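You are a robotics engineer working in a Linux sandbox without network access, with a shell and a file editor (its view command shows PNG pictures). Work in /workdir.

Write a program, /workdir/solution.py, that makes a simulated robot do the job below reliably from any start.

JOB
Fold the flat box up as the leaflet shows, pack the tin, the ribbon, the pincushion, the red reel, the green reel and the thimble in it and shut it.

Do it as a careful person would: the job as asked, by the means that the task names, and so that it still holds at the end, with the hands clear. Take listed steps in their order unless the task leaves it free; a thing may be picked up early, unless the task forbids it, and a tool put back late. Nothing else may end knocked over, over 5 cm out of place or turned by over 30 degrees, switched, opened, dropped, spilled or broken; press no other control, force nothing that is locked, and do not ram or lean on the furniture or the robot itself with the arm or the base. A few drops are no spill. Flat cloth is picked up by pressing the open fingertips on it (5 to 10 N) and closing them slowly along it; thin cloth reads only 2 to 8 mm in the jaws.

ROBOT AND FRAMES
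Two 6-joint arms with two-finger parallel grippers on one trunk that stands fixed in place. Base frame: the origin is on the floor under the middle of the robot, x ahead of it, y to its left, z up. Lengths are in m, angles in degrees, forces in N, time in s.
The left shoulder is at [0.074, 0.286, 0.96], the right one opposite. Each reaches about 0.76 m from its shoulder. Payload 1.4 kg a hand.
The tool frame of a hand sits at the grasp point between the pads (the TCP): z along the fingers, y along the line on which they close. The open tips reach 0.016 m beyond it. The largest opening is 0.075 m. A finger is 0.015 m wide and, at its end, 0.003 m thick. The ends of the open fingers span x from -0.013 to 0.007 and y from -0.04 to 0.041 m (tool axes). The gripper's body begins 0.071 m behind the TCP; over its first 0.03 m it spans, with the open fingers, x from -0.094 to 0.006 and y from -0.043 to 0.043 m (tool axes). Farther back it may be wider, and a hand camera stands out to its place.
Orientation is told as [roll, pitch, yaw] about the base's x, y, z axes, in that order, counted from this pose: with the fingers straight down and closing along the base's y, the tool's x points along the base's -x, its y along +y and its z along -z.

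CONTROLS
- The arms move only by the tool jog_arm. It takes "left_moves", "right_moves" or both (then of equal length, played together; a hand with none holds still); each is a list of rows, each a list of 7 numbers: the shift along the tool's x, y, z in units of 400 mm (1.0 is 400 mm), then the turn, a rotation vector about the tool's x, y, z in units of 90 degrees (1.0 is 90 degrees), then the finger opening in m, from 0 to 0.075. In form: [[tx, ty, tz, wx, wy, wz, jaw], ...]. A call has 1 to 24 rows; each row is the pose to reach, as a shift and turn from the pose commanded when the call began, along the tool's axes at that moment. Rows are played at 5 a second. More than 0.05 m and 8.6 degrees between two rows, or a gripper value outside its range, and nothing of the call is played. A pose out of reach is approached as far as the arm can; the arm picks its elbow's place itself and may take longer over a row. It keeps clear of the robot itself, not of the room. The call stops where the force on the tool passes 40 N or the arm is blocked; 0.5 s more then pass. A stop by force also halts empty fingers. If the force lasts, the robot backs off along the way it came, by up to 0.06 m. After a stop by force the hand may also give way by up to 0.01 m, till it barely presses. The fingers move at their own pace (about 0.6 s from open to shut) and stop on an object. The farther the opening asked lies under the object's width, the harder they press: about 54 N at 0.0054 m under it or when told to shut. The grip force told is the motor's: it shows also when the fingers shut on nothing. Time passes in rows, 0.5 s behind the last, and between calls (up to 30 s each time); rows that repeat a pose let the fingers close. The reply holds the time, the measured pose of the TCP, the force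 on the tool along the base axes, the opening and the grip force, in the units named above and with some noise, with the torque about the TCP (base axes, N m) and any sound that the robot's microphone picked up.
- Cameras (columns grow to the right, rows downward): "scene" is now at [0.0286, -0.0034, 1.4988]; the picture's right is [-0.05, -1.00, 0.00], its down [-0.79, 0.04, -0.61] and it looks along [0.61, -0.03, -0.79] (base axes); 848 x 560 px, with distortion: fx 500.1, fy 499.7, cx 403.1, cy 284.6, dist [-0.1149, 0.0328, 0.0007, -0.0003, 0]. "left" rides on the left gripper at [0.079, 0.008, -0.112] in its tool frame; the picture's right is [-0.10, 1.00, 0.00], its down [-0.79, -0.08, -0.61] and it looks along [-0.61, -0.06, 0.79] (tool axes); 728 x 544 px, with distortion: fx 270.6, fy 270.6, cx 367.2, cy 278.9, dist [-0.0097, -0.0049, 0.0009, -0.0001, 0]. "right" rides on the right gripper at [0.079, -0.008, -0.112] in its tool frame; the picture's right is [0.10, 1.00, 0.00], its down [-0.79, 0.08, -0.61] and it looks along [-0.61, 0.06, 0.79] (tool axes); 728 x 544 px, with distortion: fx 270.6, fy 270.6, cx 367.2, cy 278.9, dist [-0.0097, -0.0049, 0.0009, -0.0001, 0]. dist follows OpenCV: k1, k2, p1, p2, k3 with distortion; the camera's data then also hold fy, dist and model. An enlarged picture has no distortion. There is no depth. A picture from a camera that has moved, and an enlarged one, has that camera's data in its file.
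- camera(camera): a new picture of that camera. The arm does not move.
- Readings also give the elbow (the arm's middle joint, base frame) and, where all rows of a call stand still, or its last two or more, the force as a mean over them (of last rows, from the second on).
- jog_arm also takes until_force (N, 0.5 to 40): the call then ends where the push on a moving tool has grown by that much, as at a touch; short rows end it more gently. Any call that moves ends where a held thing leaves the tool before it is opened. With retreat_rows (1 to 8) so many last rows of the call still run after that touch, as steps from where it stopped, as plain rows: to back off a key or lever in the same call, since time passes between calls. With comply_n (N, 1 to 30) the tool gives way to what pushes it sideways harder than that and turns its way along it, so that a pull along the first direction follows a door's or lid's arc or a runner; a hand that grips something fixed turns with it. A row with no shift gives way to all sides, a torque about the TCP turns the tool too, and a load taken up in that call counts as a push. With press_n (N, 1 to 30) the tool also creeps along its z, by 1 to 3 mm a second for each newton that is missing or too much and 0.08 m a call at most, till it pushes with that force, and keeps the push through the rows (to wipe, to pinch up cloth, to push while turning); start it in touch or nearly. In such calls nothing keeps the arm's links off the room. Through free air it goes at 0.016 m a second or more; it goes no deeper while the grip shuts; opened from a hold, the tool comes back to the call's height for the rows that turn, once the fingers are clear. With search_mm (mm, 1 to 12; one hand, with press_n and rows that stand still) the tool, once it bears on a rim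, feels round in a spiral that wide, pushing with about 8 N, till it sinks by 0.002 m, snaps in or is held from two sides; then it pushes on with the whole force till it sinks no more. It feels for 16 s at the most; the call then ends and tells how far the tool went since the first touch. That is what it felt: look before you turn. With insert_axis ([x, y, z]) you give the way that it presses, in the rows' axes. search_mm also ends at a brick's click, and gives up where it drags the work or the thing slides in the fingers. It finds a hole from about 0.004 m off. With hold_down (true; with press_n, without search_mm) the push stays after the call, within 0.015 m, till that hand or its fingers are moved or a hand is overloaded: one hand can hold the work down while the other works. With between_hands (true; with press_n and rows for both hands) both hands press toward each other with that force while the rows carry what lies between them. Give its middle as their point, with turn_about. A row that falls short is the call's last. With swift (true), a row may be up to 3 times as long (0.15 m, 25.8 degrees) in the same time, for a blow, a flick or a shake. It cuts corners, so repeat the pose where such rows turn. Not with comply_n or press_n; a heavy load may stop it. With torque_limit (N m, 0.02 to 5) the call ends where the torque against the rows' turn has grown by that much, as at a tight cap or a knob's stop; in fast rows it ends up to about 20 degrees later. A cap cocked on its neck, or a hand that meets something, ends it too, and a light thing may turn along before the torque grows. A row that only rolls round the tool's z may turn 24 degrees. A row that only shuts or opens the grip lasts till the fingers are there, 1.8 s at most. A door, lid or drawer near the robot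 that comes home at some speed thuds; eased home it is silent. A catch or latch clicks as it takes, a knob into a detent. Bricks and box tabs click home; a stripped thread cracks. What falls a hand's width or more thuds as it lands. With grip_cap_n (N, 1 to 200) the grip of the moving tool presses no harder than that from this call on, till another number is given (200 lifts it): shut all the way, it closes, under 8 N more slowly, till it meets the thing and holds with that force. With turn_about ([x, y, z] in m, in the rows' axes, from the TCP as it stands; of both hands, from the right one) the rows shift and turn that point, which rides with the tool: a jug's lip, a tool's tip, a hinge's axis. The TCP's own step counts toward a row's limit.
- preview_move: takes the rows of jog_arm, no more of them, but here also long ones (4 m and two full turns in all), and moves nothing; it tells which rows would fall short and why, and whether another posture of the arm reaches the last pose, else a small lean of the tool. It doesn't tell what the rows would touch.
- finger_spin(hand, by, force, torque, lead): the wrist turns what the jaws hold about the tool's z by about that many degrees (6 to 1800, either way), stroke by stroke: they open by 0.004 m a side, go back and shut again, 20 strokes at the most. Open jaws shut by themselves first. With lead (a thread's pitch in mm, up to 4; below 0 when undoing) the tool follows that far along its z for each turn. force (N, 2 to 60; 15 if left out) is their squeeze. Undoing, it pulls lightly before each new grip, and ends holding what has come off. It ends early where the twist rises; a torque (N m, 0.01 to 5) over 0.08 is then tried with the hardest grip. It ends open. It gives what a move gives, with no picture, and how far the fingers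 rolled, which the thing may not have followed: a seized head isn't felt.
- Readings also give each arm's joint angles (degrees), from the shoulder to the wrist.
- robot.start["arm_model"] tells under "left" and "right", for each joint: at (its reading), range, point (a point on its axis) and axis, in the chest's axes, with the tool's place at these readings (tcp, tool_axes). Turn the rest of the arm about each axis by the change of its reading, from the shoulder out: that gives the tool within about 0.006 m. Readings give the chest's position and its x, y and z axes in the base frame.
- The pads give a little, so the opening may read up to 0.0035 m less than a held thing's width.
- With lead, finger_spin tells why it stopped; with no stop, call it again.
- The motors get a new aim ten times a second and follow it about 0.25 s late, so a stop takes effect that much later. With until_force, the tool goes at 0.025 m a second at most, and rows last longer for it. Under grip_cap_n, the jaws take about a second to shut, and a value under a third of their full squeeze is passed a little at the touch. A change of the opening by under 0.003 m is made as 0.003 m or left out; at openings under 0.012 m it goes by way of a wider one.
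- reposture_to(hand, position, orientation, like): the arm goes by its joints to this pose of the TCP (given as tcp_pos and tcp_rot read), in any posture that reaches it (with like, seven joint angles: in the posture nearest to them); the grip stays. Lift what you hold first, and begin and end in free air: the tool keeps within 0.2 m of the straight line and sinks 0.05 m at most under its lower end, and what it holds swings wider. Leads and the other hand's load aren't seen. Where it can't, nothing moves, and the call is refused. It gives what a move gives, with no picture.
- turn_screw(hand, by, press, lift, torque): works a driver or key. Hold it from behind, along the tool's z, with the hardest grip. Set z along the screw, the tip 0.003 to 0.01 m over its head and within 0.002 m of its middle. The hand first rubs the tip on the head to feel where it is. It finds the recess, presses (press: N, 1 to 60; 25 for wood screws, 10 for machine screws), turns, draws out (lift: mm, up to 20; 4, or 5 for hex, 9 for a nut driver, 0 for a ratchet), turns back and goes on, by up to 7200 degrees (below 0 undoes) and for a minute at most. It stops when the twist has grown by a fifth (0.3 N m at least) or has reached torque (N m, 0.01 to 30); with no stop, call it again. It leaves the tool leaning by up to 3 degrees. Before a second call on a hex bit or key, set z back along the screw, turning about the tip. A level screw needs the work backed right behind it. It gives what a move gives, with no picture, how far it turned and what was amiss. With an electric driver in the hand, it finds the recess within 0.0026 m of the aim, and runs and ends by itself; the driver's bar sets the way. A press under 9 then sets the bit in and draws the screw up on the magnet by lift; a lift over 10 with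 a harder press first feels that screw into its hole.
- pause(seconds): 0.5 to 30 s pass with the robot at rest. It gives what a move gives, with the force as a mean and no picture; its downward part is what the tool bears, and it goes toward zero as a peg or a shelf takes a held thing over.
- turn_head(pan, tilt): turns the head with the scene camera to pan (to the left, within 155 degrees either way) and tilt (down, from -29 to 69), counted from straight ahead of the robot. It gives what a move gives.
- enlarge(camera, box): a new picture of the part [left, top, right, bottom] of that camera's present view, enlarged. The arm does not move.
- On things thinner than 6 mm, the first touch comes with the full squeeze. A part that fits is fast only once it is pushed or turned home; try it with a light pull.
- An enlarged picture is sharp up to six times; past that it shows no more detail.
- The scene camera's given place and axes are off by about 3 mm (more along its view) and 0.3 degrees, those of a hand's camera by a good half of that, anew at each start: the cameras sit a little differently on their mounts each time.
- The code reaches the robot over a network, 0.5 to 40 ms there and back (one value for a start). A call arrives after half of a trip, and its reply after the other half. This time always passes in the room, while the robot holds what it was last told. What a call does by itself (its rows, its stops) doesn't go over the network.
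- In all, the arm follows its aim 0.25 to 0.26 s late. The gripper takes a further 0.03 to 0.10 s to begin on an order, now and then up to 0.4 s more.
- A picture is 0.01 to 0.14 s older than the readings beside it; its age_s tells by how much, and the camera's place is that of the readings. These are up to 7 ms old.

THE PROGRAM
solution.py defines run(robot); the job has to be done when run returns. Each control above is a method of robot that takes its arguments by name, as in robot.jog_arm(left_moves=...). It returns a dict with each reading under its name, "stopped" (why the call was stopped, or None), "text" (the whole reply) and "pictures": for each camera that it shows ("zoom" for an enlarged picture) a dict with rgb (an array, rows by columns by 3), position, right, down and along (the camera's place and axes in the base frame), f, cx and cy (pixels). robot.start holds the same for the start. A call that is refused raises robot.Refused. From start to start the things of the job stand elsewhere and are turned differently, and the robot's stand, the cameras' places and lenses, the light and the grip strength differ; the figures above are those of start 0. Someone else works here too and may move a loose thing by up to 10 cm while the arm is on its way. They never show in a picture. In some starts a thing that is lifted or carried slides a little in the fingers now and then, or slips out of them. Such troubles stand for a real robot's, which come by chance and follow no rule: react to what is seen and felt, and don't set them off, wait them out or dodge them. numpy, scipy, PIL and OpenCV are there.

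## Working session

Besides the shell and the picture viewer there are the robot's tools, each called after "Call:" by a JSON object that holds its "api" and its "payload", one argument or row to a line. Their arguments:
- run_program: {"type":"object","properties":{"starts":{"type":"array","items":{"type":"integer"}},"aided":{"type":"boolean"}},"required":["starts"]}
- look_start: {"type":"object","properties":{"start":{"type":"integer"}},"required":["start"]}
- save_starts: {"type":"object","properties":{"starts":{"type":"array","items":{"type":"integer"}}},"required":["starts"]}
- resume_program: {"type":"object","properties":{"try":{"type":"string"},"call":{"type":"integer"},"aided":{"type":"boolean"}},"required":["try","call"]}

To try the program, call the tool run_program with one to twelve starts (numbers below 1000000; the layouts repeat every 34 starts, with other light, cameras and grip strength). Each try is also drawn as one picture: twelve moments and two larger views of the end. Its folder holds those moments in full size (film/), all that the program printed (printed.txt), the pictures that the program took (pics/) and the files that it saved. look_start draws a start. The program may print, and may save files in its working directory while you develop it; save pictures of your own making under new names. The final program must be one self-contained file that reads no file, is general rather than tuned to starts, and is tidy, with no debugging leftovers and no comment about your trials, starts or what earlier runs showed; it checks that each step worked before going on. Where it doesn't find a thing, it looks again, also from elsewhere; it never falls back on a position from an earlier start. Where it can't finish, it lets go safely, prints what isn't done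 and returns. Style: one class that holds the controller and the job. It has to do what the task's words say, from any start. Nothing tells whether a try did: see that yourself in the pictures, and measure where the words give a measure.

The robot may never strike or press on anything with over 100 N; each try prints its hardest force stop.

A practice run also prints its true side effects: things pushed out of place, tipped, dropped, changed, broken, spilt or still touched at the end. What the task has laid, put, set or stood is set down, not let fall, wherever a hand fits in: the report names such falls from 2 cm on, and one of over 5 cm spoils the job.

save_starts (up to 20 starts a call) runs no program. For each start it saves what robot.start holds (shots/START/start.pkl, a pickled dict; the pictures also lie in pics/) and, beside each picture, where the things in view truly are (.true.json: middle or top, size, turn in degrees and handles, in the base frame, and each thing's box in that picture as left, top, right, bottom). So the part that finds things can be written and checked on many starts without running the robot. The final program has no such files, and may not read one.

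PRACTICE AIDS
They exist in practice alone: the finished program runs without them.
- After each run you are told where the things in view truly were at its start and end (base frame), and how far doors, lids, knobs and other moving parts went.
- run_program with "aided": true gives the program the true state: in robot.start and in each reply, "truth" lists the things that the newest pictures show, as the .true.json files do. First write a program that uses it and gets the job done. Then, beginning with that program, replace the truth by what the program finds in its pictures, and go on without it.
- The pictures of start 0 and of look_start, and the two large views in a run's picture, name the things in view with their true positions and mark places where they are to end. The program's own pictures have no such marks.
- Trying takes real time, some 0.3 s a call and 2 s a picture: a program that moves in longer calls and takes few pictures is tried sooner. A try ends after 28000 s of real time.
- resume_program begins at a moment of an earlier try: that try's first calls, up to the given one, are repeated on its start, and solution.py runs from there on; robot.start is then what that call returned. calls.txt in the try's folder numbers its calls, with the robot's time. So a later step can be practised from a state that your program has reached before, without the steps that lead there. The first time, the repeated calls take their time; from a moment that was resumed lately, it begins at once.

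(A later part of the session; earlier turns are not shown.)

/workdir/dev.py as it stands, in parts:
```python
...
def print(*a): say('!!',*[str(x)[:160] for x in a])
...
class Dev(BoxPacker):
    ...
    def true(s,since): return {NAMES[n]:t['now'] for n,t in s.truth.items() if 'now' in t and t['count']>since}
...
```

```bash
cd /workdir && sed -n 200,330p p4_job.py; cat dry.py; cat mk.py fin.py; ls runs | tail -15; ls shots
```

```text
        """Takes the box to have arrived at this pose."""
        self.belief[PLACE] = *place[:2, 3], self.box[2, 3], np.degrees(np.arctan2(place[1, 0], place[0, 0]))
        self.adopt(self.belief)

    def press_points(self, motions):
        """Where on the flat card the hands can press all through these motions; only the left one if need be."""
        flat = {name: frame for name, frame in self.panels().items() if frame[2, 2] > cos(5)}
        points = apply(self.box, grid(np.array([0, 50, CARD]), 240, 10).reshape(-1, 3))
        slid = apply(inverse(motions[len(motions) * 3 // 4]) @ motions[-1], points)
        above = self.box[:3, 3] + 1e5 * Z
        points = points[np.all([covered(flat, above, where + 14 * level(heading) - above)
                                for where in (points, slid) for heading in range(0, 360, 60)], axis=0)]
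        paths = np.array([apply(motion, points) for motion in motions])
        margins = [np.minimum(paths[..., 0] - max(310, self.edge + 20),
                              reach - np.linalg.norm((paths - self.chain[hand]['points'][0])[..., :2], axis=2)).min(0)
                   for hand, reach in ((LEFT, 520), (RIGHT, 600))]
        apart = (paths[:, :, None, 1] - paths[:, None, :, 1]).min(0) - 190
        both = np.minimum(np.minimum.outer(*margins), apart / 3)
        if both.max() > 0:
            return points[list(np.unravel_index(both.argmax(), both.shape))]
        middle = np.linalg.norm(points - apply(self.box, 50 * Y), axis=1)
        return points[[(np.minimum(margins[0], 0) * 9 - middle).argmax()]]

    def drag(self, goal, stroke):
        """Presses on the flat blank and slides it toward the goal. The card follows the fingers only in part."""
        start, end = self.box @ shift(y=50), goal @ shift(y=50)
        end = blend(start, end, 1 / stages(start, end, stroke, 0.3 * stroke))
        for reached in [blend(start, end, share) for share in (1, 0.7, 0.45)] + [pose(end[:3, 3], start[:3, :3])]:
            count = max(4, stages(start, reached, 9, 3))
            motions = [blend(start, reached, share) @ inverse(start) for share in np.linspace(0, 1.25, count + 1)]
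            points = self.press_points(motions)
            if len(points) == 2:
                break
        plans = {}
        for hand, point, heading in zip(HANDS, points, (-45, 55)):
            path = apply(inverse(self.box), [apply(motion, point) for motion in motions])
            heading, lean, samples = heading - self.belief[PLACE][3], 28, path[[0, count // 2, -1]]
            while lean < 50 and not self.reaches(hand, *[slanted(tip, heading, lean) for tip in samples]):
                lean, heading = lean + 3, heading + 5 * (hand == RIGHT)
            first = slanted(bulge(slanted(ZERO, 0, lean)[:3, :3], -Z) * Z, heading, lean)
            self.travel(hand, shift(*path[0] + 14 * Z) @ first, 0)
            self.settle(hand, 3)
            self.move(hand, key(shift(*path[0]) @ first, rows=3), key(shift(*path[0]) @ first, force=-9 * Z, rows=3))
            pulls = [4 * step / max(1, np.linalg.norm(step)) for step in np.diff(path, axis=0)]
            plans[hand] = self.plan(hand, [key(shift(*tip) @ first, force=pull - 9 * Z)
                                           for tip, pull in zip(path[1:], pulls)], 48)
        self.play({hand: rows + rows[-1:] * 2 for hand, rows in plans.items()})
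        self.show('dragged', None)  # DEV
        self.assume(reached @ shift(y=-50))

    def side_grip(self):
        """The pose that holds the far side wall."""
        return slanted(SIDE * X + swung(X, self.angles['far side'])[0] * 30 + 20 * Y, -90, 28)

    def carry(self, hand, goal):
        """Takes the pinched box to the goal, just clear of the table."""
        grip, motion = self.aim(hand), inverse(self.box) @ goal
        self.move(hand, key(shift(z=4) @ grip), key(shift(z=4) @ motion @ grip), key(motion @ grip))
        self.assume(goal)
        self.release(hand)

    def bring(self, x, y, slack=1):
        """Brings the box to this place, square to the robot."""
        goal = shift(x, y, self.box[2, 3])

        def action(count):
            if self.angles['far side'] < 60:
                self.drag(goal, (175, 175, 90)[count % 3])
            elif self.angles['front'] < 60:
                self.pinch(LEFT, self.side_grip())
                self.carry(LEFT, goal)
            else:
                grips = [slanted((-15, -63, 28), 0, lean) for lean in (15, 22, 30, 38)]
                reached = [grip for grip in grips
                           if self.reaches(RIGHT, shift(z=20) @ grip, inverse(self.box) @ goal @ grip)]
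                self.pinch(RIGHT, (reached or grips[-1:])[0], 40, 9.8)
                self.carry(RIGHT, goal)

        def done():
            return np.all(np.abs(self.belief[PLACE] - (x, y, TABLE, 0)) / slack < (14, 17, 99, 6))
        self.attempt('placing the box', done, action, self.inspect, 9)

    # ---------------------------------------------------------------- the side walls and their ears

    def fold_side(self, sign):
        """Folds up the far (1) or the near (-1) side wall while the right hand holds the base down."""
        def hold():
            self.hold(*((-30, -45, 21, 88, 40, -70) if sign > 0 else (22, -45, 22, 92, 45, 50)))

        def start(count):
            self.bring(x if sign > 0 else self.inside, self.tray_y)
            if sign < 0 and count % 3 < 2:
                self.hold(-113, -35, 16, 99, 45, 58)
                self.pinch(LEFT, self.side_grip())
                self.tip_up(LEFT, RIGHT, sign, 47 + 2 * count)
            else:
                hold()
                along, lean = LIFTS[count % len(LIFTS) if sign > 0 else count // 3]
                self.lift_edge(np.array([sign * SIDE, along, 0]), sign * X, WALL, 7.5 + sign, lean)

        def finish(last):
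            self.bring(x, self.tray_y)
            hold()
            self.overfold(name, 28, WALL, last, hard=5)
        name, x = ('far side', self.far) if sign > 0 else ('near side', self.near)
        self.raise_panel(name, start, finish, 149 + sign, 78, 90)

    def fold_ear(self, across, lengthwise, last=157):
        """Takes an ear from above and turns it until it lies almost against its side wall. An ear that is
        left standing out would jam the wall that rises behind it."""
        side = 'far' if across > 0 else 'near'
        name = side + (' back ear' if lengthwise > 0 else ' front ear')
        hinge, axis = np.array([across * SIDE, lengthwise * EAR, 0]), across * lengthwise * Z
        reach, lean = (49, 12 * (lengthwise > 0)) if across > 0 else (45, 0)     # the fingers clear the side wall
        grip = tool(hinge + lengthwise * reach * Y + 32 * Z, leaning(-lengthwise * Y, lean), lengthwise * across * Y)

        def turned(angle, twist=0):
            return key(turn(axis, angle, hinge) @ grip, moment=axis * twist)

        def forced(angles):
            return [turned(angle, 50 + 1.4 * angle) for angle in angles]

        def action(count):
            nonlocal folded_in
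            self.bring(self.middle, self.tray_y)
            self.hold(10, -165, 17, 75, 51, 85)
            first = max(4, self.angles[name])
            tip = apply(folded(self.angles)[name], hinge + (across * 32, lengthwise * reach, CARD / 2))
            self.pinch(LEFT, pose(np.r_[tip[:2], 32], turned(first)[0][:3, :3]), 60)
            self.move(LEFT, *forced(np.linspace(first + 4, last - 16, 18)), pace=32)
            self.correct(LEFT)
# kinematic mock: dry.py [start] [far=..] [near=..] [-v] [-q] [@call]; reports limits, hand-hand and plate clearances per step (needs a build without checkpoint)
import pickle,sys,json,numpy as np,cv2,copy
G={};exec(open('solution.py').read(),G);globals().update({k:G[k] for k in('pose','rotation','rotation_vector','Rotation','inverse','apply','TIP','DOWN','HANDS','shift','turn','Z','PLACE','ANGLES','CREASES','THINGS','SLABS','SCENE')})
G.update(SAVED=None,START=None,SHOW=0,MOST=2)
ROWS=[int(a[1:]) for a in sys.argv if a[0]=='@'];O=dict(a.split('=') for a in sys.argv if '=' in a);N=([int(a) for a in sys.argv[1:] if a.isdigit()]+[19])[0];G['STOP']=O.get('stop',G['STOP'])
def links(K,h,q):
    c=K.chain[h];T=np.eye(4);P=[];A=[]
    for p,a,d in zip(c['points'],c['axes'],q-c['zero']):
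        P.append(apply(T,p));A.append(T[:3,:3]@a);R=rotation(a*d);T=T@pose(p-R@p,R)
    return T@c['tip']@inverse(TIP),P,A
def spheres(K,h,q,jaw):
    T,P,A=links(K,h,q);L=[]
    for s in(-1,1):
        L+=[(-3,s*(jaw/2+2),8,6),(-8,s*(jaw/2+4),-8,10),(-8,s*(jaw/2+7),-30,13),(-32,s*(jaw/2+7),-32,13)]+[(x,s*(jaw/2+12),-58,14) for x in(-8,-30,-52,-74)]
    L+=[(x,y,-84,16) for x in(-10,-44,-78) for y in(-29,0,29)]+[(-44,0,z,31) for z in(-105,-130,-155)]+[(90,0,-122,18),(55,0,-127,8),(20,0,-127,8)]
    L=np.array(L);C2=[P[4],P[4]-A[4]*40,P[3]]+[P[3]+(P[2]-P[3])*f for f in(.2,.4,.6,.8,1)]
    return np.vstack([apply(T,L[:,:3]),C2]),np.r_[L[:,3],[32,34]+[36]*6]
def ST():
    f=sys._getframe();o=[]
    while f: o.append(f.f_code.co_name);f=f.f_back
    o=o[o.index('play')+1:];return '<'.join([x for x in o if x not in('move','<lambda>','run','<module>','travel','attempt','act','action')][:2])
SUM=[0];LOW=[];LIM=dict(guard=0,cmd=24,cplate=5,hands=20,low=10,leaf=15,item=5,card=6)
class Width(float):
    def __new__(c,v=.003): return float.__new__(c,v)
    __array_ufunc__=None
    def __mul__(s,o): return Width(float(s)*o)
    def __lt__(s,o): return o>20 and sys._getframe(1).f_code.co_name=='pick' or o>40 or 'set_down' not in sys._getframe(1).f_code.co_name
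    def __gt__(s,o): return True
class Mock:
    class Refused(Exception):pass
    def __init__(s,n):
        s.start=pickle.load(open(f'shots/{n}/start.pkl','rb'));s.K=G['BoxPacker'](s);s.pics=s.start['pictures']
        s.st=dict(s.start);s.q={h:s.K.joints(h) for h in HANDS};s.jaw={h:75 for h in HANDS};s.m={};s.name=''
        s.T={t['name']:t for t in json.load(open(f'shots/{n}/pics/000_scene.true.json'))['things']}
    def sense(s,h):
        q=s.dev.goal[h];T=links(s.K,h,q)[0];s.st[h+'_tcp_pos']=(T[:3,3]/1000).tolist();s.st[h+'_tcp_rot']=Rotation.from_matrix(T[:3,:3]@DOWN).as_euler('xyz',degrees=True).tolist();s.st[h+'_joint angles']=np.insert(np.degrees(q),2,0).tolist()
    def note(s,k,v,h=''):
        if round(v)<s.m.get(k,(999,))[0]: s.m[k]=(round(v),s.dev.count+1,h,ST())
    def rows(s,plans):
        d=s.dev;keep={k:copy.deepcopy(getattr(d,k)) for k in('lead','goal','strain','load')}
        card=np.vstack([apply(F,SLABS[n][0][::2]) for n,F in d.panels().items()]);card=card[card[:,2]>748]
        for i in range(max(map(len,plans.values()))):
            for h,p in plans.items(): s.q[h],s.jaw[h],ld=p[min(i,len(p)-1)];d.commands(h,s.q[h],ld)
            C={h:d.goal[h]+d.strain[h]+d.lead[h] if h in d.goal else s.q[h] for h in HANDS}
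            (a,r),(b,_),(a1,_),(b1,_)=[spheres(s.K,h,Q[h],s.jaw[h]) for Q in(s.q,C) for h in HANDS]
            gap=lambda a,b:np.linalg.norm(a[:,None]-b,axis=2)-r[:,None]-r
            if d.count+1 in ROWS: print(i+1,[(round(g.min()),np.unravel_index(g.argmin(),g.shape)) for g in(gap(a,b),gap(a1,b1))],[np.degrees(s.q[h]).round() for h in plans])
            s.note('cmd',gap(a1,b1).min());s.note('hands',gap(a,b).min())
            for h,c,c1 in(('left',a,a1),('right',b,b1)):
                if h not in plans: continue
                g=np.hypot(np.maximum(c1[:,0]-160,0),np.maximum(np.abs(c1[:,2]-818)-32,0))-r-np.r_[[12]*16,[25]*12,0,0,0,[15]*8];s.note('cplate',g.min(),h[0]+str(g.argmin())+str(c1[g.argmin()].round().astype(int)));k=np.r_[4:8,12:len(r)]
                s.note('low',(c[k,2]-r[k]).min()-740,h[0])
                if hasattr(d,'leaflet'): s.note('leaf',(d.leaflet+(c[:,2]-740)*.25-c[:,0]-r)[(c[:,2]<1010)&(c[:,1]>0)&(c[:,1]<450)].min(initial=999),h[0])
                if len(card): s.note('card',(np.linalg.norm(c[16:,None]-card,axis=2)-r[16:,None]).min(),h[0])
                if s.name not in('room','pack','bear'): LOW.extend((s.name,*x) for x in np.c_[c,r][c[:,2]-r<740+38]); LOW.extend((s.name,*x,0) for F in[d.panels()] for n in F for x in apply(F[n],SLABS[n][0][::12]) if i==0 and s.name!='place')
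                s.note('guard',-G['off_trunk'](d.forward(h,C[h])[0],3)[0,3]+d.forward(h,C[h])[0][0,3],h[0])
                if s.name not in('room','pack'):
                    for n,p in d.places.items(): s.note('item',(np.hypot(np.maximum(np.hypot(*(c-p).T[:2])-THINGS[n].radius,0),np.maximum(c[:,2]-740-THINGS[n].height,0))-r).min(),h[0]+n[:3])
        d.__dict__.update(keep)
    def jog_arm(s,**k):
        s.st['clock']+=9;SUM[0]+=sum(np.abs(k[h+'_moves']).sum() for h in HANDS if h+'_moves' in k)
        for h in HANDS:
            if h+'_moves' in k: s.sense(h);s.st[h+'_grip_width']=s.dev.jaw[h]/1000 or Width()
        return dict(s.st,text='',stopped=None,heard='click' if s.name=='front' and s.dev.load['left'][2]<-15 and s.dev.angles['front']>80 else None)
    def __getattr__(s,n): return lambda **k:dict(s.st,text='')
M=Mock(N);B=G['BoxPacker']
class D(G['Dev']):
    def __init__(s,r): super().__init__(r);M.dev=s
    def play(s,plans,**k):
        if '-f' not in sys.argv: M.rows(plans)
        B.play(s,plans,**k)
    def mark(s,name):
        bad=['%s %d@%d%s:%s'%(k,*v) for k,v in M.m.items() if v[0]<LIM[k]]
        if M.m and (bad or '-q' not in sys.argv): print('  %-6s'%M.name,*['%s %d'%(k,v[0]) for k,v in M.m.items() if v[0]>=LIM[k] and v[0]<60 and '-q' not in sys.argv],'!!'*bool(bad),*bad)
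        M.m={};M.name=s.step=name
    def set(s,n,a): s.expect({n:a},1)
    def look(s,c): return s.view(c,M.pics[c])
    def fit(s,*a): pass
    def glance(s,h): pass
    def conflicts(s,v): return 0
    def search(s,*a): t=M.T['flat box'];s.belief[PLACE]=t['centre'][0]*1000,t['centre'][1]*1000,740,t['yaw'];s.adopt(s.belief)
    def measure_table(s):
        B.measure_table(s);s.leaflet=float(O.get('leaflet',620));s.edge=float(O.get('edge',200));s.room=np.maximum(s.room,60*((s.cells[...,1]>-200)&(s.cells[...,1]<100)&(s.cells[...,0]>s.edge+45)))
    def survey(s,hands,ranges):
        for n in ranges:
            a=s.angles[n]
            if n.endswith(('side','wing','flap')) and 'lid' not in ranges: s.set(n,20 if a<9 else 66 if n=='flap' else 92)
    def find_things(s):
        s.park('right')
        for n in THINGS: s.places.setdefault(n,np.r_[np.multiply(M.T[n]['centre'][:2],1000),740])
    def spot(s,v,n,c,r): return c+(1,2,0)
    def free_place(s,name,*a): s.next=B.free_place(s,name,*a);G['say']('  move',name,s.places[name].round(),s.next);return s.next
    def shift_thing(s,name,*a): B.shift_thing(s,name,*a);s.places[name]=s.next
    def press_points(s,m): p=B.press_points(s,m);G['say']('  press',p[:,:2].round().tolist());return p
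    def assume(s,p): B.assume(s,shift(float(O.get('jx',0)),float(O.get('jy',0)))@p@turn(Z,float(O.get('jr',0))));G['say']('  at',s.belief[PLACE].round())
    def show(s,*a): pass
G['Dev']=D;G['pickle']=type('P',(),dict(dump=staticmethod(lambda *a:None)));G['open']=lambda *a:open('/dev/null','w')
G['run'](M);pickle.dump(LOW,open(f'tmp/low{N}.pkl','wb'))
for o in dict.fromkeys(G['OUT']):
    if '-v' in sys.argv and 'heard' not in o or o.startswith('!!'): print(o)
print('sum %.5f'%SUM[0])
# mk.py [run[:start] step [startstep]] [stop=name] [exp=file] [help=0] [show=0] [most=n]: builds solution.py; with run+step it embeds that checkpoint
import sys,glob,pickle,base64
a=[x for x in sys.argv[1:] if '=' not in x];o=dict(x.split('=') for x in sys.argv[1:] if '=' in x);saved=start=None
if a:
    r,_,n=a[0].partition(':');d=sorted(glob.glob(f'runs/{int(r):03d}_start{n or "*"}'))[0]
    n,b=pickle.load(open(d+'/ckpt.pkl','rb'))[a[1]];saved=base64.b64encode(b).decode();start=a[2] if len(a)>2 else a[1];print('resume',d[5:],n)
src=''.join(open(f).read() for f in('p1_head.py','p1b_pic.py','p2_arm.py','p3_see.py','p4_job.py','p5_pack.py','dev.py')+((o['exp']+'.py',) if 'exp' in o else ()))
open('solution.py','w').write(src+f'\nSAVED={saved!r}\nSTART={start!r}\nSTOP={o.get("stop")!r}\nHELP={o.get("help",1)}\nSHOW={o.get("show",1)}\nMOST={o.get("most",99)}\n')
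# builds the final solution.py
src=''.join(open(f).read() for f in('p1_head.py','p1b_pic.py','p2_arm.py','p3_see.py','p4_job.py','p5_pack.py'))
src=''.join(l for l in src.splitlines(True) if not l.rstrip().endswith('# DEV'))
import re
src=re.sub(r'\n{4,}','\n\n\n',src)
open('solution.py','w').write(src);compile(src,'s','exec');print(len(src.splitlines()),'lines')
077_start181
077_start184
077_start187
077_start188
077_start189
078_start20
078_start21
078_start22
078_start23
078_start24
078_start25
078_start26
078_start27
078_start28
078_start29
0
1
10
11
12
13
14
15
16
17
18
19
2
3
34
35
36
37
38
39
4
40
41
42
43
44
45
46
47
48
49
5
50
51
52
53
6
7
8
9
```

Call:
{"api": "save_starts", "payload": {
  "starts": [21,20,22,23,24,25,26,27,28,29]
}}

```text
shots/21: start.pkl, pics/000_scene.true.json, pics/000_right.true.json, pics/000_left.true.json
shots/20: start.pkl, pics/000_scene.true.json, pics/000_right.true.json, pics/000_left.true.json
shots/22: start.pkl, pics/000_scene.true.json, pics/000_right.true.json, pics/000_left.true.json
shots/23: start.pkl, pics/000_scene.true.json, pics/000_right.true.json, pics/000_left.true.json
shots/24: start.pkl, pics/000_scene.true.json, pics/000_right.true.json, pics/000_left.true.json
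shots/25: start.pkl, pics/000_scene.true.json, pics/000_right.true.json, pics/000_left.true.json
shots/26: start.pkl, pics/000_scene.true.json, pics/000_right.true.json, pics/000_left.true.json
shots/27: start.pkl, pics/000_scene.true.json, pics/000_right.true.json, pics/000_left.true.json
shots/28: start.pkl, pics/000_scene.true.json, pics/000_right.true.json, pics/000_left.true.json
shots/29: start.pkl, pics/000_scene.true.json, pics/000_right.true.json, pics/000_left.true.json
```

```bash
cd /workdir && python3 - <<'E'
import json
for n in list(range(0,30)):
    T={t['name']:t for t in json.load(open(f'shots/{n}/pics/000_scene.true.json'))['things']}
    print(n,' '.join('%s(%d,%d)'%(k[:3],T[k]['centre'][0]*1000,T[k]['centre'][1]*1000) if k in T else k+'?' for k in ['flat box','tin','ribbon','pincushion','red reel','green reel','thimble']), [ (k,T[k]['centre']) for k in T if 'leaf' in k])
E
cat runs/078_start21/printed.txt; ls runs/078_start21 runs/078_start21/pics | head -30
```

```text
0 fla(498,106) tin(680,-237) rib(442,-177) pin(463,-255) red(591,-191) gre(787,-256) thi(590,-258) []
1 fla(425,167) tin(568,-176) rib(633,-98) pin(293,-70) red(405,-65) gre(385,-132) thi(526,-234) []
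2 fla(399,187) tin(414,-72) rib(737,-75) pin(649,-81) red(637,19) gre(612,-161) thi(365,-172) []
3 fla(461,240) tin(564,-54) rib(683,-71) pin(395,-73) red(310,-71) gre(322,54) thi(486,-78) []
4 fla(366,56) tin(439,-204) rib(207,-166) pin(558,-152) red(635,-185) gre(348,-220) thi(291,-164) []
5 fla(407,174) tin(518,-27) rib(457,-161) pin(581,-177) red(406,-65) gre(248,-98) thi(252,-12) []
6 fla(442,180) tin(577,-158) rib(447,-140) pin(300,-59) red(365,-130) gre(680,-159) thi(326,-195) []
7 fla(314,131) tin(335,-104) rib(500,76) pin(638,-160) red(424,-147) gre(557,-13) thi(514,-105) []
8 fla(423,67) tin(371,-240) rib(275,-219) pin(475,-302) red(570,-180) gre(472,-180) thi(299,-292) []
9 fla(342,133) tin(543,-230) rib(507,-68) pin(353,-158) red(425,-153) gre(459,-259) thi(282,-100) []
10 fla(382,175) tin(615,-177) rib(653,-70) pin(384,-96) red(484,-83) gre(388,-181) thi(283,-132) []
11 fla(438,220) tin(606,-157) rib(596,-48) pin(449,-150) red(463,-48) gre(514,-118) thi(326,-24) []
12 fla(418,200) tin(547,-9) rib(373,-129) pin(400,-41) red(666,-70) gre(491,-170) thi(268,-48) []
13 fla(478,240) tin(438,-2) rib(671,-132) pin(395,-97) red(512,-94) gre(667,-17) thi(682,-70) []
14 fla(336,217) tin(291,-182) rib(645,-188) pin(545,-108) red(417,-80) gre(419,-150) thi(515,-219) []
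15 fla(410,162) tin(518,-154) rib(695,-11) pin(496,-76) red(392,-116) gre(590,17) thi(413,-196) []
16 fla(520,267) tin(320,39) rib(524,1) pin(665,13) red(627,-67) gre(390,-37) thi(466,28) []
17 fla(357,230) tin(412,-62) rib(517,-160) pin(294,23) red(644,-47) gre(422,-133) thi(600,3) []
18 fla(461,174) tin(486,-190) rib(571,-220) pin(312,-168) red(518,-70) gre(627,-143) thi(359,-227) []
19 fla(356,97) tin(455,-147) rib(536,-123) pin(611,-41) red(578,-215) gre(695,-74) thi(322,-168) []
20 fla(473,163) tin(650,-71) rib(472,-183) pin(529,-71) red(399,-45) gre(350,-148) thi(625,-204) []
21 fla(437,275) tin(414,-13) rib(614,-56) pin(479,-98) red(511,22) gre(663,162) thi(576,-143) []
22 fla(425,263) tin(357,-126) rib(525,-98) pin(685,-30) red(556,-167) gre(457,-133) thi(480,-178) []
23 fla(327,9) tin(502,-138) rib(550,-39) pin(372,-242) red(628,-206) gre(591,-139) thi(438,-130) []
24 fla(332,194) tin(518,54) rib(289,-38) pin(391,-162) red(499,-133) gre(372,-39) thi(233,-104) []
25 fla(480,193) tin(698,-140) rib(515,-143) pin(334,-140) red(456,-69) gre(428,-14) thi(592,-44) []
26 fla(432,299) tin(551,88) rib(574,13) pin(659,46) red(393,-24) gre(327,22) thi(462,-21) []
27 fla(455,317) tin(475,-61) rib(386,57) pin(585,-33) red(464,44) gre(546,104) thi(307,77) []
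28 fla(361,82) tin(506,-77) rib(451,-159) pin(474,-238) red(278,-154) gre(608,-214) thi(371,-155) []
29 fla(506,211) tin(447,-29) rib(737,-114) pin(318,-86) red(365,0) gre(586,-46) thi(575,-131) []
making room: the green reel is out of reach
making room: the green reel is out of reach
making room: the green reel is out of reach
making room: the green reel is out of reach
making room: the green reel is out of reach
packing the green reel: the green reel is out of reach
packing the green reel: the green reel is out of reach
packing the green reel: the green reel is out of reach
packing the green reel: the green reel is out of reach
packing the green reel: the green reel is out of reach
packing the green reel: the green reel is out of reach
packing the green reel: the green reel is out of reach
packing the green reel: the green reel is out of reach
packing the green reel did not work. Not done: packing, shutting.
runs/078_start21:
calls.txt
film
film.png
pics
printed.txt
solution.py

runs/078_start21/pics:
000_left.json
000_left.png
000_right.json
000_right.png
000_scene.json
000_scene.png
009_scene.json
009_scene.png
010_zoom.json
010_zoom.png
014_left.json
014_left.png
020_left.json
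020_left.png
024_left.json
024_left.png
030_left.json
030_left.png
036_right.json
036_right.png
040_right.json
```

View /workdir/shots/21/pics/000_scene.png

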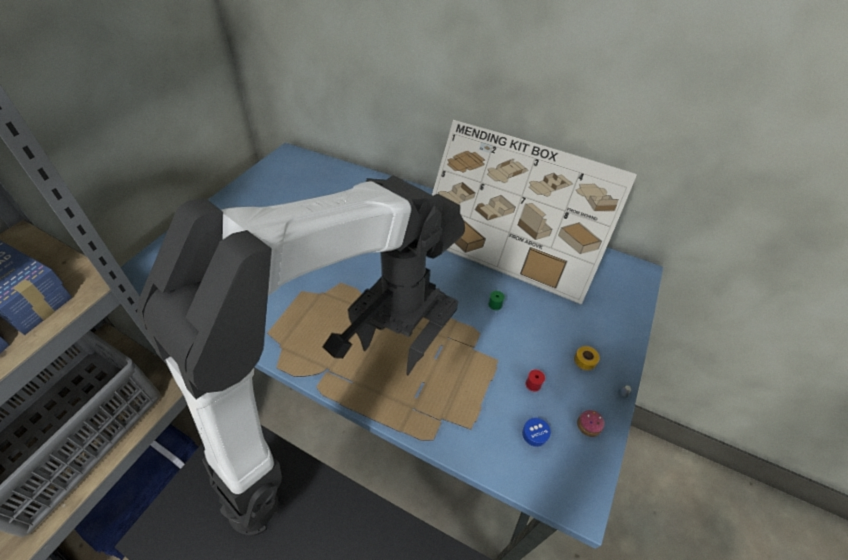

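```bash
cd /workdir && cat tmp/ed.py && grep -n "self.held\|put_back\|\.approach(\|\.pick(\|set_down\|shift_thing\|side_error\|\.lower(" p*.py dev.py dry.py && cat tmp/all.sh && sed -n 330,565p p4_job.py
```

```text
def sub(f,a,b):
    s=open(f).read();assert s.count(a)==1,(f,a,s.count(a));open(f,'w').write(s.replace(a,b))
def between(f,a,b,new):
    s=open(f).read();i=s.index(a);j=s.index(b,i);open(f,'w').write(s[:i]+new+s[j:])
p2_arm.py:13:        self.places, self.packed, self.crossed, self.held = {}, {}, set(), None
p4_job.py:7:        if hand == RIGHT and self.held:
p4_job.py:8:            self.put_back()
p5_pack.py:73:    def side_error(self, name, way):
p5_pack.py:91:        way = self.approach(name, place, SLANTS, (0, 0, 0, 30, -30)[count % 5])
p5_pack.py:94:        error = self.side_error(name, way) + way.ahead * beyond
p5_pack.py:109:        self.held = name, self.box @ grip
p5_pack.py:118:    def set_down(self, name, target):
p5_pack.py:120:        if self.lower(target) > 10 and self.others(name):
p5_pack.py:127:            self.lower(target)
p5_pack.py:132:        self.held = None
p5_pack.py:138:    def put_back(self):
p5_pack.py:140:        name, origin = self.held
p5_pack.py:143:            self.set_down(name, inverse(self.box) @ origin)
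p5_pack.py:144:        self.held = None
p5_pack.py:155:    def shift_thing(self, name, slant, height, allowed):
p5_pack.py:161:        target = inverse(self.box) @ self.approach(name, place, [slant]).pose
p5_pack.py:164:        self.set_down(name, target)
p5_pack.py:186:            self.shift_thing(name, *self.pick(name, tries[name] - 1), lambda points: self.clear_of_work(points, 14))
p5_pack.py:200:        if fallen and (count > 3 or self.approach(name, self.places[name], SLANTS).room < -4):
p5_pack.py:203:        slant, height = self.pick(name, count)
p5_pack.py:215:            return self.shift_thing(name, slant, height, lambda points: points[:, 1] < self.lid_y - 150)
p5_pack.py:217:        self.set_down(name, target)
dev.py:65:        w=BoxPacker.approach(s,name,place,*a);say('   way',name,place[:2].round(),w.slant,w.short,'jaw',w.jaw,'room %.0f'%w.room,'head %.0f'%np.degrees(np.arctan2(w.ahead[1],w.ahead[0])));return w
dry.py:27:    def __lt__(s,o): return o>20 and sys._getframe(1).f_code.co_name=='pick' or o>40 or 'set_down' not in sys._getframe(1).f_code.co_name
dry.py:93:    def shift_thing(s,name,*a): B.shift_thing(s,name,*a);s.places[name]=s.next
for p in "0 333 760" "1 243 660" "2 243 660" "3 243 660" "4 135 533" "5 198 620" "6 248 660" "7 203 620" "8 193 600" "9 208 620" "10 203 610" "11 238 650" "12 203 635" "13 288 700" "14 198 620" "15 243 660" "16 238 660" "17 203 620" "18 243 660" "19 243 660"; do echo $p; done | xargs -P2 -L1 sh -c 'python3 dry.py $0 edge=$1 leaflet=$2 -q -v > tmp/dry$0.txt 2>&1'
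for n in $(seq 0 19); do grep -E '!!|FAILED|Error|room -|room [0-2] |miss [3-9]' tmp/dry$n.txt | grep -vE 'shut   !! card -[0-9]+@[0-9]+l[:a-z_<]*$' | cut -c1-170 | sed "s/^/$n /"; done
            self.correct(LEFT)
            self.move(LEFT, *forced((last - 10, last - 5, last)), rest=12)
            self.show('ear')  # DEV
            held, lag = self.width(LEFT) > 0.5, np.linalg.norm((self.aim(LEFT) - self.where(LEFT))[:2, 3])
            self.unload(LEFT)
            self.move(LEFT, *[turned(angle) for angle in np.linspace(last, 88, 10)], pace=32)
            self.release(LEFT, 26)
            if held:
                folded_in = lag < 13 + 6 * count
                self.expect({name: 88 if folded_in else 80}, 5)
        folded_in = False
        self.attempt(f'folding the {name}', lambda: folded_in, action,
                     lambda: self.inspect({} if self.angles[name] > 70 else {name: (-45, 100)}))

    # ---------------------------------------------------------------- the front wall

    def roll_front(self):
        """The left hand lifts the box by an ear to let the right one under the front wall, and then holds it down.
        The right fingers raise the wall, roll the inner wall over and end astride both."""
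        def at(y, z, lean, jaw, forward=0, upward=0, rows=1):
            hand = turn(X, lean) @ turn(Y, ramp(lean, 0, -28, 30, 0)) @ tool(ZERO, -Z, -X)
            tip, force = np.array([ramp(lean, 0, -39, 30, -45), y, z]), forward * Y + upward * Z
            middle = tip - hand[:3, 1] * jaw / 2
            return key(shift(*middle) @ hand, jaw, force, np.cross(tip - middle, force), rows)
        ear = np.array([-48, EAR, 20])
        grip = slanted(ear, 0, 6)
        self.pinch(LEFT, grip, 44)
        if self.angles['front'] < 30:
            self.travel(RIGHT, *at(-200, 12, 47, 0)[:2])
            self.move(LEFT, key(shift(z=22) @ turn(X, -5, ear) @ grip, rows=5))
            self.move(RIGHT, at(-150, 12, 47, 0), at(-146, 46, 47, 0))
            self.move(LEFT, key(grip, rows=5), key(grip, force=-23 * Z - 3 * Y, rows=5))
            self.track(RIGHT, [at(-136, 54, 47, 0, 1, 2), at(-123, 63, 47, 0, 2, 2), at(-108, 74, 45, 10, 2, 1.5),
                               at(-91, 84, 42, 25, 3, 1), at(-74, 91, 38, 45, 3)], 5)
            self.show('up', RIGHT)  # DEV
            self.track(RIGHT, [at(-58, 96, 36, 58, 5, -1), at(-42, 92, 35, 64, 5, -2)], 2)
            self.settle(RIGHT, 9)
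            self.track(RIGHT, [at(-30, 81, 35, 64, 3, -4), at(-25, 66, 35, 64, 2, -5)], 2)
        else:
            self.travel(RIGHT, *at(-120, 66, 35, 64)[:2])
            self.move(LEFT, key(grip, force=-23 * Z - 3 * Y, rows=5))
            self.track(RIGHT, [at(-90, 66, 35, 64, 2), at(-60, 68, 35, 64, 3), at(-40, 68, 35, 64, 4, -2),
                               at(-25, 66, 35, 64, 2, -5)], 2)
        self.show('over', RIGHT)  # DEV
        if (self.aim(RIGHT) - self.where(RIGHT))[1, 3] > 15:
            raise Failed('the inner wall did not roll over')
        self.release(LEFT)
        self.move(LEFT, key(shift(x=40, y=140, z=110) @ self.aim(LEFT)), slack=30)
        for steps in ([at(-26, 52, 20, 62, 1, -6), at(-25, 40, 12, 56, 0, -6)], [at(-27, 28, 5, 50, 0, -5)],
                      [at(-34, 19, 0, 50, 0, -3)], [at(-37, 19, 0, 50, rows=2)]):
            with suppress(Slipped):     # the closing fingers touch the card and lose it again
                self.track(RIGHT, steps, 2)
        self.show('down', RIGHT)  # DEV
        with suppress(Slipped):
            self.unload(RIGHT)
        self.grip(RIGHT, 0)
        self.expect({'front': 90, 'top': 75, 'inner': 105}, 3)

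    def clicked(self):
        return any('click' in sound for sound in self.sounds)

    def draw_tabs(self):
        """The right fingers, which squeeze the two walls, slide down them and so draw the tabs into their slots."""
        self.show('squeezed', RIGHT)  # DEV
        if not 6 < self.width(RIGHT) < 13:
            raise Failed(f'the rolled wall is {self.width(RIGHT):.0f} mm thick')
        self.grip(RIGHT, 0, 8)
        with suppress(Failed):
            self.move(RIGHT, key(shift(z=-4) @ self.aim(RIGHT), force=X - 20 * Z, rows=6), rest=3)
            self.show('drawn', RIGHT)  # DEV
            self.move(RIGHT, key(shift(x=8) @ self.where(RIGHT), rows=3))
        self.release(RIGHT, OPEN)

    def press_front(self):
        """The left fingers push the tabs home and the wall's top level."""
        self.park(RIGHT)
        self.survey((), {'front': (42, 93)})
        if self.angles['front'] < 80:
            raise Failed('the front wall sprang back')
        for y, force in ((-60, 18), (-56, 26), (-63, 28)):
            top = slanted((0, y, 57), -90, 5)
            self.descend(LEFT, shift(z=12) @ top, 0)
            self.settle(LEFT, 2)
            self.move(LEFT, key(top, rows=3), key(top, force=-force * Z, rows=6), rest=3)
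            self.show('pressed')  # DEV
            self.unload(LEFT)
            if self.clicked():
                return self.expect({'top': 87, 'inner': 93}, 2)
        raise Failed('the tabs did not click')

    def fold_front(self):
        def action(count):
            nonlocal latched
            self.bring(self.middle, self.tray_y)
            if self.angles['front'] <= 80:
                self.roll_front()
                self.draw_tabs()
            elif not self.clicked():
                self.descend(RIGHT, slanted((-25, -60, 22), 0, 38), 44, 85)
                self.grip(RIGHT, 0)
                self.draw_tabs()
            self.press_front()
            latched = True

        def check():
            self.inspect({'front': (0, 100), **({} if self.clicked() else {'top': (0, 100), 'inner': (0, 110)})})
        latched = False
        self.sounds.clear()
        self.attempt('folding the front wall', lambda: latched and self.angles['front'] > 80, action, check)

    # ---------------------------------------------------------------- the lid

    def fold_wing(self, sign):
        """Starts the far (1) or the near (-1) wing by tipping the box over it, and then folds it up."""
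        def start(count):
            self.bring(self.middle if sign > 0 else max(x, self.inside - 8), self.lid_y)
            spot = slanted((sign * 108, 195, CARD), -90, 0)
            self.descend(LEFT, shift(z=12) @ spot, 0)
            self.settle(LEFT, 3)
            self.pinch(RIGHT, slanted((-32, -63, 33), 0, 45) if sign > 0 else slanted((15, -63, 26), 0, 15), 40, 9.8)
            self.move(LEFT, key(spot, rows=3), key(spot, force=-14 * Z, rows=4))
            self.tip_up(RIGHT, LEFT, sign, 43.5 - 3.5 * sign + 2 * min(count, 2))

        def finish(last):
            self.bring(x, self.lid_y)
            self.hold(*((-40, 160, 21, ramp(x, 350, 86, 390, 73), 46, -30) if sign > 0 else (26, 137, 22, 62, 40, 60)))
            self.overfold(name, 200, 45.6, last, steep=21)
        name, x = ('far wing', self.far) if sign > 0 else ('near wing', self.near)
        self.raise_panel(name, start, finish, 157, 90, 98)

    def fold_flap(self):
        """Folds the flap up only part of the way, so that a finger can push it in when the lid comes down."""
        def hold():
            self.bring(self.middle, self.lid_y)
            self.hold(-33, 155, 23, 70, 46, -30)

        def start(count):
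            hold()
            along, lean = LIFTS[count % len(LIFTS)]
            self.lift_edge(np.array([along, FLAP, 0]), Y, 44.6, 8, lean, -X)

        def finish(last):
            hold()
            self.overfold('flap', 8, 44.6, last, tilt=0, camera=-X)
        self.raise_panel('flap', start, finish, 121, 56, 66)

    def fold_back(self):
        """The right hand tips the tray to let the left one under the lid, and then holds it down."""
        def action(count):
            self.bring(self.middle, self.lid_y)
            grip = slanted((-10, -63, 22), 0, 15)
            self.pinch(RIGHT, grip, 44, 9.8)
            self.travel(LEFT, nudge(300, 22, 47)[0], 0)
            self.settle(LEFT, 3)
            self.move(RIGHT, key(turn(X, 12, -68 * Y) @ grip, rows=5))
            self.move(LEFT, nudge(218, 24, 47), nudge(212, 50, 47))
            self.move(RIGHT, key(grip, rows=4), key(grip, force=-12 * Z, moment=-250 * X, rows=3))
            arc = []
            for angle in range(22, 93, 5):
                along, normal = swung(Y, angle)
                tip = BACK * Y + along * ramp(angle, 16, 153, 45, 150, 72, 100, 90, 46) - normal * 4
                arc.append(nudge(tip[1], tip[2], 47, normal * ramp(angle, 20, 1, 72, 2.5, 90, 6)))
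            self.move(LEFT, *arc)
            self.call('pause', seconds=15)
            self.show('back', RIGHT)  # DEV
            self.move(LEFT, nudge(100, 60, 47), nudge(140, 80, 47), nudge(215, 80, 47), nudge(290, 110, 47))
            self.release(RIGHT, 40)
            self.expect({'back': 50}, 10)
        self.attempt('folding the back wall', lambda: self.angles['back'] > 27, action,
                     lambda: self.inspect({'back': (0, 80)}), 4)

    def tuck_lid(self, tuck):
        """One left finger brings the lid over and the other backs the box up. The right fingers first hold
        the front wall down, then bend the flap in."""
        hinge, jaw, rest = np.array([0, BACK, WALL + 1]), 73, self.angles['flap']

        def on_lid(angle, force=2.2, backing=0, clear=0):
            along, normal = swung(Y, angle)
            upper = hinge + along * ramp(angle, 90, 72, 130, 60, 150, 58, 169, 52) - normal * (2.5 + clear)
            lean = min(49, np.degrees(np.arccos(np.clip((BACK + 3.5 + clear - upper[1]) / jaw, 0, 1))))
            half = (Y * cos(lean) - Z * sin(lean)) * jaw / 2
            return key(shift(*upper + half - 12 * X) @ nudge(0, 0, lean)[0], jaw, normal * force - Y * backing,
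                       np.cross(half, -normal * force - Y * backing))

        def on_flap(angle, bend, clear=0):
            along, normal = swung(Y, angle + bend)
            tip = hinge + swung(Y, angle)[0] * (FLAP - LID) + along * 30 - normal * (3.5 + clear)
            return key(shift(*tip + 10 * X) @ nudge(0, 0, -48)[0], 0, normal * max(0, bend - rest) * 0.11)

        def both(path):
            self.together([on_lid(angle, ramp(bend, 66, 2.2, 86, 1.2, 106, 2.6), 0.085 * (bend - rest))
                           for angle, bend in path], [on_flap(angle, bend) for angle, bend in path])

        def back_off():
            self.move(LEFT, *[on_lid(angle, 0, 0, 6) for angle in np.linspace(155, 72, 10)],
                      key(shift(y=90, z=-20) @ on_lid(72)[0]))
        self.descend(RIGHT, nudge(-58, 70, -50)[0], 0)
        self.settle(RIGHT)
        self.move(RIGHT, nudge(-58, 57, -50, rows=2), nudge(-58, 57, -50, -10 * Z + 2 * Y, rows=4))
        self.travel(LEFT, shift(y=165, z=-48) @ on_lid(72)[0], jaw, 170)
        self.move(LEFT, key(shift(y=62, z=-42) @ on_lid(72)[0]), *[on_lid(angle) for angle in np.linspace(72, 141, 13)])
        self.move(RIGHT, nudge(-64, 66, -50, rows=4), nudge(-108, 90, -50), nudge(-98, 135, -48),
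                  on_flap(141, rest, 18))
        self.settle(RIGHT, 2.5)
        self.show('half', RIGHT)  # DEV
        self.move(RIGHT, on_flap(141, rest, 8))
        both(np.linspace((141, rest), (144, 86), 7))
        both(np.linspace((144, 86), (148, tuck), 7))
        self.correct(RIGHT)
        both(np.linspace((148, tuck), (154, tuck), 5))
        self.show('bent', RIGHT)  # DEV
        self.correct(RIGHT)
        both(np.linspace((154, tuck), (166, tuck - 4), 9))
        self.show('in', RIGHT)  # DEV
        if self.where(RIGHT)[1, 3] < FRONT + 4:
            self.move(RIGHT, nudge(-105, 105, -48, x=10))
            return back_off()
        self.together([on_lid(168, 3.5)[:3] + (5,)], [nudge(-78, 66, -48, rows=5)])
        self.move(RIGHT, nudge(-105, 105, -48, x=10))
        self.show('let go', RIGHT)  # DEV
        self.move(RIGHT, nudge(-47, 100, -48, x=10))
        self.settle(RIGHT, 2.5)
        self.move(RIGHT, nudge(-46, 80, -48, -2 * Z, 3, 10), nudge(-48, 55, -48, -7 * Z, 6, 10), rest=15)
        self.show('pressed', RIGHT)  # DEV
        self.move(LEFT, key(shift(y=6, z=10) @ self.aim(LEFT), rows=4))
        self.unload(RIGHT)
        self.move(RIGHT, key(shift(z=15) @ self.aim(RIGHT), rows=4), key(shift(y=-60, z=60) @ self.aim(RIGHT)))
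        back_off()
        self.expect({'back': 90, 'lid': 90, 'flap': 90}, 5)

    def shut(self):
        def action(count):
            self.bring(self.middle, self.lid_y)
            self.tuck_lid(min(113, 107 + 3 * count))
        self.attempt('shutting the lid', lambda: self.angles['back'] + self.angles['lid'] > 174, action,
                     lambda: self.inspect({'lid': (0, 100), 'back': (30, 100), 'flap': (30, 110)}), 4)
```

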